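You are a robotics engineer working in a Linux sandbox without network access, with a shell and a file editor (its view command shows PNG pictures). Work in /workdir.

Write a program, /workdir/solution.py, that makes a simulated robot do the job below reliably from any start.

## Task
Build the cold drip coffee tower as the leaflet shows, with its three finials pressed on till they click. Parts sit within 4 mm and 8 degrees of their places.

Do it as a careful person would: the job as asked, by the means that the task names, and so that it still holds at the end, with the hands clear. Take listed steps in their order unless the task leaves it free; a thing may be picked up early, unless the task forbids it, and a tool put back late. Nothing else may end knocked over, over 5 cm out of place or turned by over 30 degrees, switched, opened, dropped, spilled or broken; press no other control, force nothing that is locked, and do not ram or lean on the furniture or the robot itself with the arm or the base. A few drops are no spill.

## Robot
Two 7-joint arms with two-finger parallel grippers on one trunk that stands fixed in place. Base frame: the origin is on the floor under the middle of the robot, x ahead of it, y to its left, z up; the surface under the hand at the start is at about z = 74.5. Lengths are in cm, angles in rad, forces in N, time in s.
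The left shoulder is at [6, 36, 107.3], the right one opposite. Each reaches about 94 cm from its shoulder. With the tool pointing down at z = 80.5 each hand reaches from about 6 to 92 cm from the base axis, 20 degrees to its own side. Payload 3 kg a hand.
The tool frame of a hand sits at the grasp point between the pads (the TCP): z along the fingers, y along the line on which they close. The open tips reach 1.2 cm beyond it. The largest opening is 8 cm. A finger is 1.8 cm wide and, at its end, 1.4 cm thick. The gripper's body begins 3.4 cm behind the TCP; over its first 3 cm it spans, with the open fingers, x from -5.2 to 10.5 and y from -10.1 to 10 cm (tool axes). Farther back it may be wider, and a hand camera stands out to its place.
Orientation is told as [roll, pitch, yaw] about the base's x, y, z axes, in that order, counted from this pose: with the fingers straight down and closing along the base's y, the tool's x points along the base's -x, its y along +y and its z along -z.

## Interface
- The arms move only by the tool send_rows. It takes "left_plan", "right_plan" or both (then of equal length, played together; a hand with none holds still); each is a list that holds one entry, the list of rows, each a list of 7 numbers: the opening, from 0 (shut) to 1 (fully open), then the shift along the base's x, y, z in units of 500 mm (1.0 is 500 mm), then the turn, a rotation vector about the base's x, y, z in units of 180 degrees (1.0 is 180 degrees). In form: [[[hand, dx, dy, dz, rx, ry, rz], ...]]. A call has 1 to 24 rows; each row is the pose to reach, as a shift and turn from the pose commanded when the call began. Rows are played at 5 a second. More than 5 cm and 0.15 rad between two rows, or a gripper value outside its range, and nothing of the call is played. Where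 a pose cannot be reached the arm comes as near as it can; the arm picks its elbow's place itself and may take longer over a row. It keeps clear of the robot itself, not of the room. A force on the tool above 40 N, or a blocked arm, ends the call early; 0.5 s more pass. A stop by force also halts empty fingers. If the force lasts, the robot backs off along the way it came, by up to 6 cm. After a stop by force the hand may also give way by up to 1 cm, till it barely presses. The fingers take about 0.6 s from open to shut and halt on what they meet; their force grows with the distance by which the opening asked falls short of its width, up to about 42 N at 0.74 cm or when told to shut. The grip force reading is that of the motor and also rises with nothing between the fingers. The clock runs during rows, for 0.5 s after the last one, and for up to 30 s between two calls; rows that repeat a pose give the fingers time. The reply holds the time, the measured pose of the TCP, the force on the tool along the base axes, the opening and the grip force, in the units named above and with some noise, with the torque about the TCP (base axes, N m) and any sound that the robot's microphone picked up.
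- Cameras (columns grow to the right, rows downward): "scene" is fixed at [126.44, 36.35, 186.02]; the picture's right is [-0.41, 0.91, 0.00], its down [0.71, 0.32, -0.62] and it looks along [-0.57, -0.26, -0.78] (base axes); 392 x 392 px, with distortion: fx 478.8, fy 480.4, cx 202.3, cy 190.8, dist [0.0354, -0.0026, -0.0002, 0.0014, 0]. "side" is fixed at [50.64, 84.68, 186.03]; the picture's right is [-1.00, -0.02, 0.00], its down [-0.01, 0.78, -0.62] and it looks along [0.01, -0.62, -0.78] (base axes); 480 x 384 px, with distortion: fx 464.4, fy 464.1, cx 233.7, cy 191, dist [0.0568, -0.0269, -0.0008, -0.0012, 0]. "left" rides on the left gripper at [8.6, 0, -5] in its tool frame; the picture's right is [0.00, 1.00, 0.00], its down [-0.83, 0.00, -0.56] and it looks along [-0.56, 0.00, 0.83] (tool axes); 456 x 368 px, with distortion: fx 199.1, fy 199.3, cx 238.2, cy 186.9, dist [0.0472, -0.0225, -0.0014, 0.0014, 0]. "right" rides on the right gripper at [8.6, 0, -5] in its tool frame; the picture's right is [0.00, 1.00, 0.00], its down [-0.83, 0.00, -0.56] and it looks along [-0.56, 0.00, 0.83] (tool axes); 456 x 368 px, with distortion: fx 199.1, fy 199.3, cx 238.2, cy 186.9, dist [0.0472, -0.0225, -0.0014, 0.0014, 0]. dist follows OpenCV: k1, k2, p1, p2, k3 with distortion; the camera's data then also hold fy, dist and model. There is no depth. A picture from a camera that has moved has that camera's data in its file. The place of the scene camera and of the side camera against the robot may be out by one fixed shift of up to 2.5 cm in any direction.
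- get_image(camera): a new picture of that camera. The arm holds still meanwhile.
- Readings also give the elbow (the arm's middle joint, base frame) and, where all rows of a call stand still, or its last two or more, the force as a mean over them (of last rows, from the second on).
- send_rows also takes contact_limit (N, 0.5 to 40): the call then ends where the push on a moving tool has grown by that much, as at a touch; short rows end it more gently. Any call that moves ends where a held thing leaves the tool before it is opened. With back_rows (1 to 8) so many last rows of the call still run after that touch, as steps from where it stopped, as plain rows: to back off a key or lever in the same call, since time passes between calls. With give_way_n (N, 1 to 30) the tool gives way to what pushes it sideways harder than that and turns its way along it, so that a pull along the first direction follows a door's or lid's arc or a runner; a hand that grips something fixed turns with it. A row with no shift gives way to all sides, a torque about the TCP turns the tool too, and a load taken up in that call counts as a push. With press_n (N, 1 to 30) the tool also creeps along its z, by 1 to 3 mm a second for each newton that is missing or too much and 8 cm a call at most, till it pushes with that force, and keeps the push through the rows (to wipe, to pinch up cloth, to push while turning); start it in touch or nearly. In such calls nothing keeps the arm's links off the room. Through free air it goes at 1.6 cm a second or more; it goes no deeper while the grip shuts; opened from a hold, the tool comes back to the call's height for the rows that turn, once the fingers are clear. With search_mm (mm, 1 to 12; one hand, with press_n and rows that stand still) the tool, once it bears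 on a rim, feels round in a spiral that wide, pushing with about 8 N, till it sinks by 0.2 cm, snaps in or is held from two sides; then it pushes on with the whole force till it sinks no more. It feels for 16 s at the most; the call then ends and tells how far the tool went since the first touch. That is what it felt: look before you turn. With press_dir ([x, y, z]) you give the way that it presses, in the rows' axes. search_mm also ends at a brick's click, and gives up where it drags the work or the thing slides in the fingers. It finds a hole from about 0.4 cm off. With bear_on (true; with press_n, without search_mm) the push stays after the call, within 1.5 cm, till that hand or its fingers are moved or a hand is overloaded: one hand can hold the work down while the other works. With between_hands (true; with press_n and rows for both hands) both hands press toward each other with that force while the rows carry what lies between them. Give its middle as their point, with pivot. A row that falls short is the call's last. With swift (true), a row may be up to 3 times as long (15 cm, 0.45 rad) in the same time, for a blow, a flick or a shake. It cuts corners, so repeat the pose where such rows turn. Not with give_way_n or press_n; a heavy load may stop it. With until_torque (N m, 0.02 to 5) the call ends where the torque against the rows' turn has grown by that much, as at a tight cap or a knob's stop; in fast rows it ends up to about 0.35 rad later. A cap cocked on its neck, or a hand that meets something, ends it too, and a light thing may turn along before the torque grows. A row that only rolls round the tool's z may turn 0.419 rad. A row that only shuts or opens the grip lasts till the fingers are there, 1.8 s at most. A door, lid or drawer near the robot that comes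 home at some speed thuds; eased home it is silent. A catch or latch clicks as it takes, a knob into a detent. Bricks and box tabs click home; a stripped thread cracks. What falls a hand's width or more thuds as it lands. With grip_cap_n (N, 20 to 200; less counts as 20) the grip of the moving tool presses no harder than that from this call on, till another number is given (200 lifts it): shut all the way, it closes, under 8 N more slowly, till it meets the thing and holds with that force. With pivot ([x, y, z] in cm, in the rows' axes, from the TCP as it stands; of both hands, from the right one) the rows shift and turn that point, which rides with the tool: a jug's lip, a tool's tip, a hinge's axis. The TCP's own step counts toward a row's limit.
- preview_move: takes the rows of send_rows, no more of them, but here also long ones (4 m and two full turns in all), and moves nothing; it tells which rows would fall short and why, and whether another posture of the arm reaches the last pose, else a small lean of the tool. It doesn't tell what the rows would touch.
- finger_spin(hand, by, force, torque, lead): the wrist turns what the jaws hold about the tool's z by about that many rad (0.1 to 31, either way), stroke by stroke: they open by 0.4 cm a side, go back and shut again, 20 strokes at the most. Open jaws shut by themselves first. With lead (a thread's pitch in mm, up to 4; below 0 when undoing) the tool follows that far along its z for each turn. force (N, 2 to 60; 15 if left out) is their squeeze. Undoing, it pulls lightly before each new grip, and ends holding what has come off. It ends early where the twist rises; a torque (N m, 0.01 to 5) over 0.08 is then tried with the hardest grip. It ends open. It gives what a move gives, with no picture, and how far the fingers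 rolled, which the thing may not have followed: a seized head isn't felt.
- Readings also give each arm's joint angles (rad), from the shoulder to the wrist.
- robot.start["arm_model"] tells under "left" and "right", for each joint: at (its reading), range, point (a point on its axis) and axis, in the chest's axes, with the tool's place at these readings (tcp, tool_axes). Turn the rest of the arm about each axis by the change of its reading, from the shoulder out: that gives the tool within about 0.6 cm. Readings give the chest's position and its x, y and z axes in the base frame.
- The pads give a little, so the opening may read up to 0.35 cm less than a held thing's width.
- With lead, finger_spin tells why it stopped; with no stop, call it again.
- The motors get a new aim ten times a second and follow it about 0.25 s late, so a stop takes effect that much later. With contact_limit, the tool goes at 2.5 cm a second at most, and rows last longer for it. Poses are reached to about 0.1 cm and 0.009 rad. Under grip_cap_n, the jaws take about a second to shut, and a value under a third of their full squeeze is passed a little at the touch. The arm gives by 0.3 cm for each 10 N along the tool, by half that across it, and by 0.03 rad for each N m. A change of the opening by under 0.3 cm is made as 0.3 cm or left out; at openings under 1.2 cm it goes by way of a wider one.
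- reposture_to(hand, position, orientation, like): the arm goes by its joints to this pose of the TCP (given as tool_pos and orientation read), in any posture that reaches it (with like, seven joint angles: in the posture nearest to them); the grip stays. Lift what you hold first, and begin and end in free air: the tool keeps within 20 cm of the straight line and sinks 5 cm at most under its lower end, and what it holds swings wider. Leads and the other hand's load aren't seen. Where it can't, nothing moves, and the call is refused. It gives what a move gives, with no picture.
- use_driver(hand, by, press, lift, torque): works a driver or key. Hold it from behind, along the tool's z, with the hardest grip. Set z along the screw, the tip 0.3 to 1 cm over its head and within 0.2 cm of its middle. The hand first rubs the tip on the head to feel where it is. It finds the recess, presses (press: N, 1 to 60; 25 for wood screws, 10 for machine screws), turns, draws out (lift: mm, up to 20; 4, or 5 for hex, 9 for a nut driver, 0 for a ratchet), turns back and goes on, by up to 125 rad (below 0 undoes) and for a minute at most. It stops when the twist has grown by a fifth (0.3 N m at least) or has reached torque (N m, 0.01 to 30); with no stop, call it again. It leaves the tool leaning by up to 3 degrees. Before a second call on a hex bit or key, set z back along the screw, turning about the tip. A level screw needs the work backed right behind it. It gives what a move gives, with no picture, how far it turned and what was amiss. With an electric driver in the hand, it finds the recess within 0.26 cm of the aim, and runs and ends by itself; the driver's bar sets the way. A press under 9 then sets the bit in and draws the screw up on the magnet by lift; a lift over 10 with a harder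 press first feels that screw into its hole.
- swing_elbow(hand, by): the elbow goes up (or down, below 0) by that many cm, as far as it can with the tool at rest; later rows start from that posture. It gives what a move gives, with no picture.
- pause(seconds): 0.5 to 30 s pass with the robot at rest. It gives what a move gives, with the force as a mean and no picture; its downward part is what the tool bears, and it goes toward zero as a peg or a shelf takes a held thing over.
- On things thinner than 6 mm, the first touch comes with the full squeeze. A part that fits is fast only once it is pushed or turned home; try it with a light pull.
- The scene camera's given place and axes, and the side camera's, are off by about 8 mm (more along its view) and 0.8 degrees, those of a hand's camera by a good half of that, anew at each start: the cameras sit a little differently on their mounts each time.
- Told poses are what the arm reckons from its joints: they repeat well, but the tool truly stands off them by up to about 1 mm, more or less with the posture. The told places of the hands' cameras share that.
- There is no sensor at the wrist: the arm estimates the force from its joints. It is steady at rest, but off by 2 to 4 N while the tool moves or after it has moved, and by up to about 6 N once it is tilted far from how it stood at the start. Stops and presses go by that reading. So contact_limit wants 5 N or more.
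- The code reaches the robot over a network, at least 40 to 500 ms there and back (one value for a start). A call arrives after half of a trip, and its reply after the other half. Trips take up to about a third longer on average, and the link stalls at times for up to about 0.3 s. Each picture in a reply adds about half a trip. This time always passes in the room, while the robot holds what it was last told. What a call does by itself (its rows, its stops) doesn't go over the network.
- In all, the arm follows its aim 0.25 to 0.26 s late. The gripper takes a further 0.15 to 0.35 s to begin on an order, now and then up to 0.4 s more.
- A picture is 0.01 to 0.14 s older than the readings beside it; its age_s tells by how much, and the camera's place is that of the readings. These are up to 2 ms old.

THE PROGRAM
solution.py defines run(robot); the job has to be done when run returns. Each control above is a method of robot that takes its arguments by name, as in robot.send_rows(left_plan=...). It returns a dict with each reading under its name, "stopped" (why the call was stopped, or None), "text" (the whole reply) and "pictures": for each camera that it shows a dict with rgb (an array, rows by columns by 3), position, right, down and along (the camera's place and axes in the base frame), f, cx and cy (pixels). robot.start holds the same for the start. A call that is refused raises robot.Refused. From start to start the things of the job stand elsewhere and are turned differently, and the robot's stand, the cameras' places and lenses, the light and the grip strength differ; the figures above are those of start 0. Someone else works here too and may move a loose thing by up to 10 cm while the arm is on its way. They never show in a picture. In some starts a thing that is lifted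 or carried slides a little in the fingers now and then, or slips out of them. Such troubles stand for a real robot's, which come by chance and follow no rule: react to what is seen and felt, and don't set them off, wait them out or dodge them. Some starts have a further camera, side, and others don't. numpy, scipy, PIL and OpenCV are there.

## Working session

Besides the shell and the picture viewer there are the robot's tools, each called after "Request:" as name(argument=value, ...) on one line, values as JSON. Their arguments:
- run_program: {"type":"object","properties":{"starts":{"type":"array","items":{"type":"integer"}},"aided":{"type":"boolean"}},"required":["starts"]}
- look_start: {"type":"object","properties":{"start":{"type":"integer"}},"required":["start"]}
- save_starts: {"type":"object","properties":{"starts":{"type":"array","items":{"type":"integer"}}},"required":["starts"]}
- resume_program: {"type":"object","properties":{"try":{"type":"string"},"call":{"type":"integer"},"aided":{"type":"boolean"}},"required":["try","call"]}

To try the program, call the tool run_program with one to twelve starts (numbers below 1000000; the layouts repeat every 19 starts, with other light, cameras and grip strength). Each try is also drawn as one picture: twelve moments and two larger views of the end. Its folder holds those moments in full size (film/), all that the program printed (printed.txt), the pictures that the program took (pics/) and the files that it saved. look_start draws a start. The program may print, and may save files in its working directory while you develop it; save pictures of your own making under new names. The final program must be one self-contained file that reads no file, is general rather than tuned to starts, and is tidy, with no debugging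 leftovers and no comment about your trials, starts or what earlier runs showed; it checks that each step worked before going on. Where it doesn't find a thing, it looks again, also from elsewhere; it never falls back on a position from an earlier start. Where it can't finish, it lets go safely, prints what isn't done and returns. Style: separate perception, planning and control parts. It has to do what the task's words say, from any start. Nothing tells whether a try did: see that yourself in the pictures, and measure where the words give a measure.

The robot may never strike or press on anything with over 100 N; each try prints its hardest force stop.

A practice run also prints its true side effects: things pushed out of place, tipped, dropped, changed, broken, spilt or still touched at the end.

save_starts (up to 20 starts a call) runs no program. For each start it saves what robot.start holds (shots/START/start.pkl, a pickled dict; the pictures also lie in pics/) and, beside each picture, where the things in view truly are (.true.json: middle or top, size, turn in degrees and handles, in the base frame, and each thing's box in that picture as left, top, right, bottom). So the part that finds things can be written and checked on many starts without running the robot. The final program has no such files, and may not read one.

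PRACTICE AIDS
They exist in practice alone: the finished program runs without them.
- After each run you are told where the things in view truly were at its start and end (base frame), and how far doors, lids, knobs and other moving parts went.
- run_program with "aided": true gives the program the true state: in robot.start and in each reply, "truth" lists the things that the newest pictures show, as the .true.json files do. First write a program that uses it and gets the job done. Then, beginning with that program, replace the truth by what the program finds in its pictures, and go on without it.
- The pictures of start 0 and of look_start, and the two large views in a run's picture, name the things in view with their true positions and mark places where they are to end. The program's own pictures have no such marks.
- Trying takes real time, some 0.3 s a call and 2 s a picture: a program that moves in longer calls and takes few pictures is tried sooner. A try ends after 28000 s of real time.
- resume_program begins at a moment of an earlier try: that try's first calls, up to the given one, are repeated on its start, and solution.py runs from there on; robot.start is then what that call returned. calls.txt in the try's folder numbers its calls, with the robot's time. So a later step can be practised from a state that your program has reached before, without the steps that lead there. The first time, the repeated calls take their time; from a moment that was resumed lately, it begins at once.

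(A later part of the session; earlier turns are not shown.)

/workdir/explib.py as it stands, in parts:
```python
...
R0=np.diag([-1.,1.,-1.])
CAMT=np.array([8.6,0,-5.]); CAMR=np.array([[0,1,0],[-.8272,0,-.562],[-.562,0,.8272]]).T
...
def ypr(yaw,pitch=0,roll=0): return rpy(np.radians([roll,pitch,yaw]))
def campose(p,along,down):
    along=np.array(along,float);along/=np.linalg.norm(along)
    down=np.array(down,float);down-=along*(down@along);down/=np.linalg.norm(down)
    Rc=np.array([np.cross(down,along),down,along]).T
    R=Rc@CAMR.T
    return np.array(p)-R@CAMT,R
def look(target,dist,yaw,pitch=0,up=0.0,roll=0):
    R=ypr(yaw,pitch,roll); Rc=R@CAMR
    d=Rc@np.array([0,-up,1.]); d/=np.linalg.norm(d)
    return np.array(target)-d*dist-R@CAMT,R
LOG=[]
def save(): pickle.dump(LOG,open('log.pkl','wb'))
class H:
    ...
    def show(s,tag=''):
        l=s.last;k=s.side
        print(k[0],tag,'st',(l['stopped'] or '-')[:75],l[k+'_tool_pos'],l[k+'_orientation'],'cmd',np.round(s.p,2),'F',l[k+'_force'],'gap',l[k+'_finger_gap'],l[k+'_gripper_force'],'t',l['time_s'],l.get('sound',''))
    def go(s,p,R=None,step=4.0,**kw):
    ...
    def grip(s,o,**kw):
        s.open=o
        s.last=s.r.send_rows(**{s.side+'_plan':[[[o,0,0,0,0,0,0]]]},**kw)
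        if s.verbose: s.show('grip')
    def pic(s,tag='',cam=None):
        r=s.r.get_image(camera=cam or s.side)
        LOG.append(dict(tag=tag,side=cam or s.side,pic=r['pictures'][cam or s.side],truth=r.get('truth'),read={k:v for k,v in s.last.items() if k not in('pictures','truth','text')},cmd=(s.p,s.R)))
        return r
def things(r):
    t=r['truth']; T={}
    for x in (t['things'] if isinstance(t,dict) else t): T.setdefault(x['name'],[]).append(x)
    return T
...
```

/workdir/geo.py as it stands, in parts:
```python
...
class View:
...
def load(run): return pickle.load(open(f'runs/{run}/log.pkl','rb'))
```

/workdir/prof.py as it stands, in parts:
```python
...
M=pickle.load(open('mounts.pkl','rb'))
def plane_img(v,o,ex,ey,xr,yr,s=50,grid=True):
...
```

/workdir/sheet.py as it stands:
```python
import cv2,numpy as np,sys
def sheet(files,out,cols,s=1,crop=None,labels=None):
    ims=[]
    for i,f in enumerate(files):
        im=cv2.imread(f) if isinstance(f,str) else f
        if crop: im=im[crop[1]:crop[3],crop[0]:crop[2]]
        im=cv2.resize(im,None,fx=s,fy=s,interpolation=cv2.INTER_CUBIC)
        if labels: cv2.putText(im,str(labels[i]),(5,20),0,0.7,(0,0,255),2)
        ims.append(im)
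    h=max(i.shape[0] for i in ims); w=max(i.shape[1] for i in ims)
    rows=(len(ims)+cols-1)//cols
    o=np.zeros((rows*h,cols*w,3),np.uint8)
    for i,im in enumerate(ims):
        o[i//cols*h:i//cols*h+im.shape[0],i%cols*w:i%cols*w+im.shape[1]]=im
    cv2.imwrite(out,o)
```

```bash
cd /workdir; cut -c1-330 runs/007_start4/printed.txt | sed 's/stopped in row//; s/the force on the tool changed by as much as was a//' | grep -v '>> \[\]' | tail -n +76; python3 -c "
from geo import *
from sheet import sheet
L=load('007_start4');print([(i,l['tag']) for i,l in enumerate(L) if l['tag'] in('hand','tower') or 'carafe' in l['tag'] or 'finial' in l['tag']])
ids=[0,1]+[i for i,l in enumerate(L) if l['tag'] in ('finial over','flask lid over','water flask over','grounds glass over','filter stone over')]+[i for i,l in enumerate(L) if l['tag'] in('hand','tower')]
sheet([L[i]['pic']['rgb'][...,::-1].copy() for i in ids],'v/a.png',5,1,(40,0,420,368),[f\"{i} {L[i]['tag']}\" for i in ids])
"
```

```text
== flask lid
r grip st - [63.98, -12.22, 78.11] [-0.005, 0.002, 0.004] cmd [ 64.  -12.2  78.1] F [-1.9, 1.4, 0.9] gap 1.67 37.8 t 324.1 
r  st  2 (right hand): the force on the tool changed by as much as  [57.84, 5.8, 110.57] [-0.002, 0.002, 0.002] cmd [ 57.9   5.8 109.9] F [-0.7, 1.3, 2.6] gap 1.67 37.7 t 333.0 
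want 110.7
   TRUTH flask lid [([57.9, 6.0, 109.5], -132.0, 0)]
{'stopped': None, 'text': 'right hand would fall short: row 2, 3 (row 2: the arm is stretched; short by 41.9 cm and 0.401 rad; no clear posture reaches the last pose from here; it does with the tool turned by [0.454, -0.262, 0.0] rad about the base axes)', 'right hand would fall short': 'row 2, 3 (row 2: the arm is stretched; sh
[(0, 'drip carafe pre'), (1, 'drip carafe held'), (2, 'drip carafe over'), (3, 'drip carafe in'), (55, 'finial pre'), (56, 'finial held'), (57, 'finial over'), (58, 'finial in'), (61, 'finial pre'), (62, 'finial held'), (63, 'finial over'), (64, 'finial in'), (77, 'tower'), (78, 'tower'), (79, 'tower'), (80, 'hand'), (81, 'hand'), (82, 'hand'), (83, 'hand')]
```

View /workdir/v/a.png

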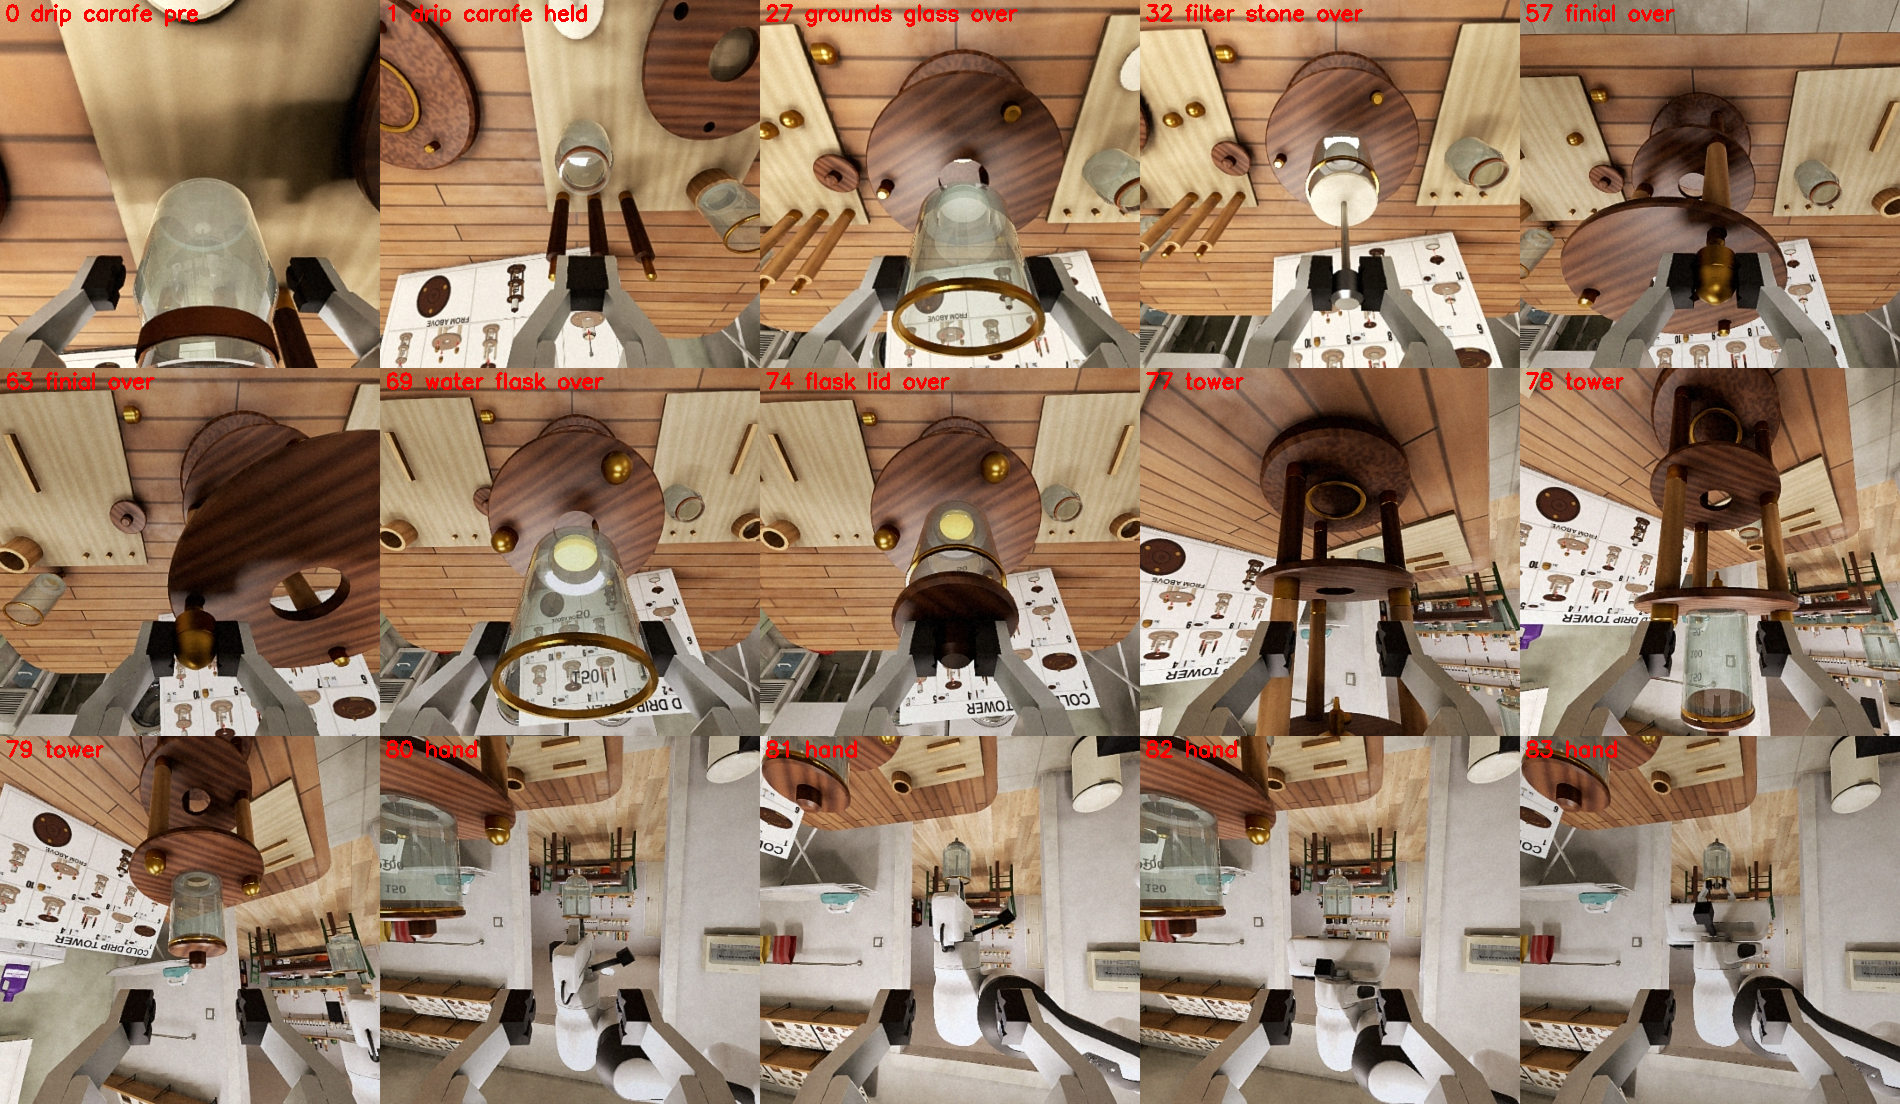

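```bash
cd /workdir; cat > solution.py <<'E'
import sys; sys.path.insert(0,'/workdir')
from explib import *
def run(robot):
    L=H(robot,'left');R=H(robot,'right')
    R.go((45,-35,115))
    for dy in (0,90,180):
        L.go((45,14,110),ypr(dy));
        for z in (112,122):
            p,Rm=campose((45,-13,z),(0,1,0),(0,0,1)); R.go(p,Rm); R.pic('hand'); L.pic('l')
    L.go((45,6,110),ypr(90))
    p,Rm=campose((45,-10,110),(0,1,0),(0,0,1)); R.go(p,Rm); R.pic('hand');L.pic('l')
    L.grip(0); R.pic('hand');L.pic('l')
    L.go((45,20,110),ypr(90)); R.go((45,-35,115),ypr(0));L.go((45,20,110),ypr(0))
    for plan in ([[1,0.2,0,0,0,0,0],[1,0.5,0,-0.4,0,0,0.2]],[[1,0.1,0,-0.4,0,0,0.9]],[[1,0.1,0,-0.4,0,0,-0.7]],[[1,0,-0.9,0,0,0,0]]):
        t=time.time();r=robot.preview_move(left_plan=[plan]);r.pop('truth');print(r,time.time()-t)
    print(L.last['time_s']);L.go(L.p+[0,0,0.1]);L.show()
    for n in (1,2,3):
        r=robot.send_rows(left_plan=[[[0,0,0,0.002,0,0,0]]*n]);print(n,r['time_s'])
    save()
E
```

```text
(no output)
```

Request:
run_program(starts=[0], aided=true)

```text
start 0: the program ran to its end; ended at 40 s after 40 calls; force stops 0; side effects: none; picture: runs/008_start0/film.png
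truly, at the start (base frame, cm): drip tower base middle [44.1, 3.4, 76.3], turned 85.0 degrees; drip carafe middle [51.9, 23.2, 79.3], turned -86.0 degrees; short tower post middle [62.9, 30.4, 81.8], turned -86.0 degrees; long tower post middle [63.0, -14.3, 82.4], turned -96.0 degrees; short tower post middle [63.2, 25.9, 81.8], turned -86.0 degrees; long tower post middle [62.5, -18.7, 82.4], turned -96.0 degrees; short tower post middle [63.5, 21.5, 81.8], turned -86.0 degrees; long tower post middle [62.0, -23.2, 82.4], turned -96.0 degrees; tower deck middle [46.0, 36.5, 77.1], turned -86.0 degrees; tower deck middle [44.8, -28.6, 77.1], turned -96.0 degrees; grounds glass middle [74.6, 38.3, 77.3], turned 104.0 degrees; filter stone middle [36.3, 23.6, 78.6], turned 28.0 degrees; water flask middle [65.1, -33.0, 80.4], turned 3.0 degrees; flask lid middle [54.3, -15.8, 77.0], turned -96.0 degrees; finial middle [46.0, -10.5, 76.5], turned -60.0 degrees; finial middle [41.7, -16.2, 76.5], turned -90.0 degrees
truly, at the end (base frame, cm): drip tower base middle [44.1, 3.4, 76.3], turned 85.0 degrees; drip carafe middle [51.9, 23.2, 79.3], turned -86.0 degrees; short tower post middle [62.9, 30.4, 81.8], turned -86.0 degrees; long tower post middle [63.0, -14.3, 82.4], turned -96.0 degrees; short tower post middle [63.2, 25.9, 81.8], turned -86.0 degrees; long tower post middle [62.5, -18.7, 82.4], turned -96.0 degrees; short tower post middle [63.5, 21.5, 81.8], turned -86.0 degrees; long tower post middle [62.0, -23.2, 82.4], turned -96.0 degrees; tower deck middle [46.0, 36.5, 77.1], turned -86.0 degrees; tower deck middle [44.8, -28.6, 77.1], turned -96.0 degrees; grounds glass middle [74.6, 38.3, 77.3], turned 104.0 degrees; filter stone middle [36.3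, 23.6, 78.6], turned 28.0 degrees; water flask middle [65.1, -33.0, 80.4], turned 3.0 degrees; flask lid middle [54.3, -15.8, 77.0], turned -96.0 degrees; finial middle [46.0, -10.5, 76.5], turned -60.0 degrees; finial middle [41.7, -16.2, 76.5], turned -90.0 degrees
  >> ['left hand out of reach, approached as far as the arm can: row 5 (row 5: the arm would meet the other arm; short by 0.5 cm and 0.105 rad)']
{'stopped': None, 'text': 'every row is in reach', 'every row is in reach': '', 'pictures': {}} 0.13260531425476074
{'stopped': None, 'text': 'left hand would fall short: row 1 (row 1: joint 2, 7 at its end (1 is at the shoulder); short by 1.6 cm and 0.227 rad; another posture of the arm reaches the last pose)', 'left hand would fall short': 'row 1 (row 1: joint 2, 7 at its end (1 is at the shoulder); short by 1.6 cm and 0.227 rad; another posture of the arm reaches the last pose)', 'pictures': {}} 0.38370823860168457
{'stopped': None, 'text': 'every row is in reach', 'every row is in reach': '', 'pictures': {}} 0.15525555610656738
{'stopped': None, 'text': 'left hand would fall short: row 1 (row 1: the arm would meet the other arm; short by 5.2 cm and 0.0 rad; no clear posture reaches the last pose from here; it does with the tool turned by [-0.524, 0.0, 0.0] rad about the base axes)', 'left hand would fall short': 'row 1 (row 1: the arm would meet the other arm; short by 5.2 cm and 0.0 rad; no clear posture reaches the last pose from here; it does with the tool turned by [-0.524, 0.0, 0.0] rad about the base axes)', 'pictures': {}} 0.32035136222839355
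35.2
l  st - [45.03, 20.04, 110.09] [-0.003, 0.0, 0.003] cmd [ 45.   20.  110.1] F [2.9, -1.1, -1.2] gap 0.0 30.2 t 36.6 
1 37.4
2 38.4
3 39.6
```

```bash
cd /workdir; cat > t3.py <<'E'
from prof import *
from explib import CAMR,CAMT
import glob
L=load(sorted(glob.glob('runs/*_start0'))[-1][5:])
ims=[]
for i in (0,2,6,10,12):
    v=View(L[i]['pic'],M['005_start0','right']);w=View(L[i+1]['pic']);R=w.R0@CAMR.T;p=w.p0-R@CAMT
    ex=R[:,0] if abs(R[0,0])>.5 else R[:,1]
    ims.append(plane_img(v,p,ex,-R[:,2],(-12,12),(-2,26),19) if i<12 else plane_img(v,p,ex,-R[:,2],(-1,8),(-2,6),50))
Hh=max(i.shape[0] for i in ims)
ims=[np.pad(i,((0,Hh-i.shape[0]),(0,460-i.shape[1]),(0,0))) for i in ims]
cv2.imwrite('v/a.png',np.hstack([ims[k] for k in (0,1,2,4)]))
E
python3 t3.py
```

```text
(no output)
```

View /workdir/v/a.png

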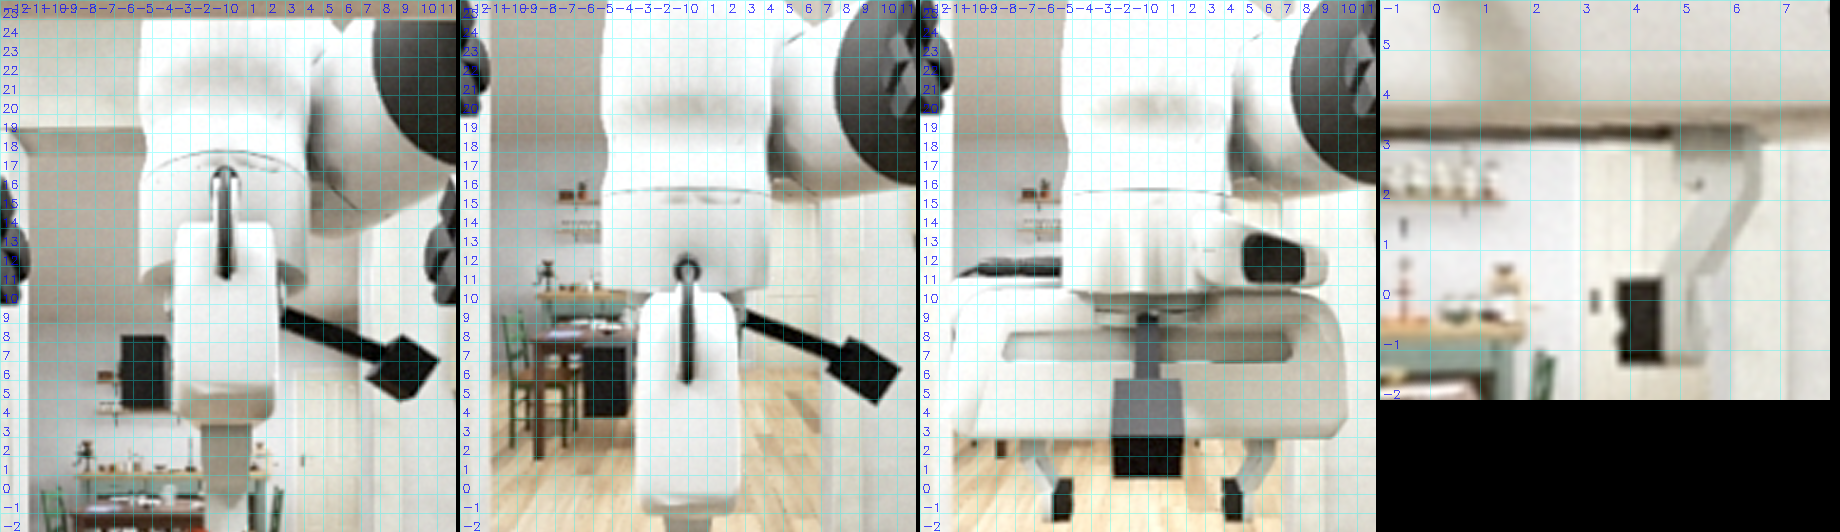

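```bash
cd /workdir; df -h . | tail -1; rm -f runs/006*/log.pkl
cat > solution.py <<'E'
import sys; sys.path.insert(0,'/workdir')
from explib import *
def run(robot):
    T=things(robot.start); base=np.array(T['drip tower base'][0]['centre'])
    L=H(robot,'left');R=H(robot,'right')
    L.go((*L.p[:2],110));R.go((*R.p[:2],110))
    R.go((32,-52,112))
    for h,s in((L,1),(R,-1)):
        for x,y,yaw,pitch in[(58,10,0,10),(36,10,0,5),(36,42,0,5),(58,45,0,10),(62,55,-80,0),(70,32,-150,0),(45,50,-70,10),(45,8,60,5),(66,12,50,15)]:
            h.go((x,s*y,108),ypr(s*yaw,pitch)); h.pic('survey')
        for d,yaw,pitch,up in[(24,60,5,0.1),(24,0,20,0),(22,-50,0,0.1),(24,-100,0,0.1),(22,0,-10,0.3)]:
            p,Rm=look(base,d,s*yaw,pitch,up); h.go((*p[:2],max(p[2],h.p[2]) if yaw==60 else p[2]),Rm);h.go(p); h.pic('cal')
        h.go((*h.p[:2],110)); h.go((32,s*52,112),ypr(0)); print(h.last[h.side+'_joint angles'])
    pickle.dump([{k:v for k,v in l.items() if k!='truth'} for l in LOG],open('log.pkl','wb'))
E
```

```text
/dev/vda        252G  1.7G   80G   2% /
```

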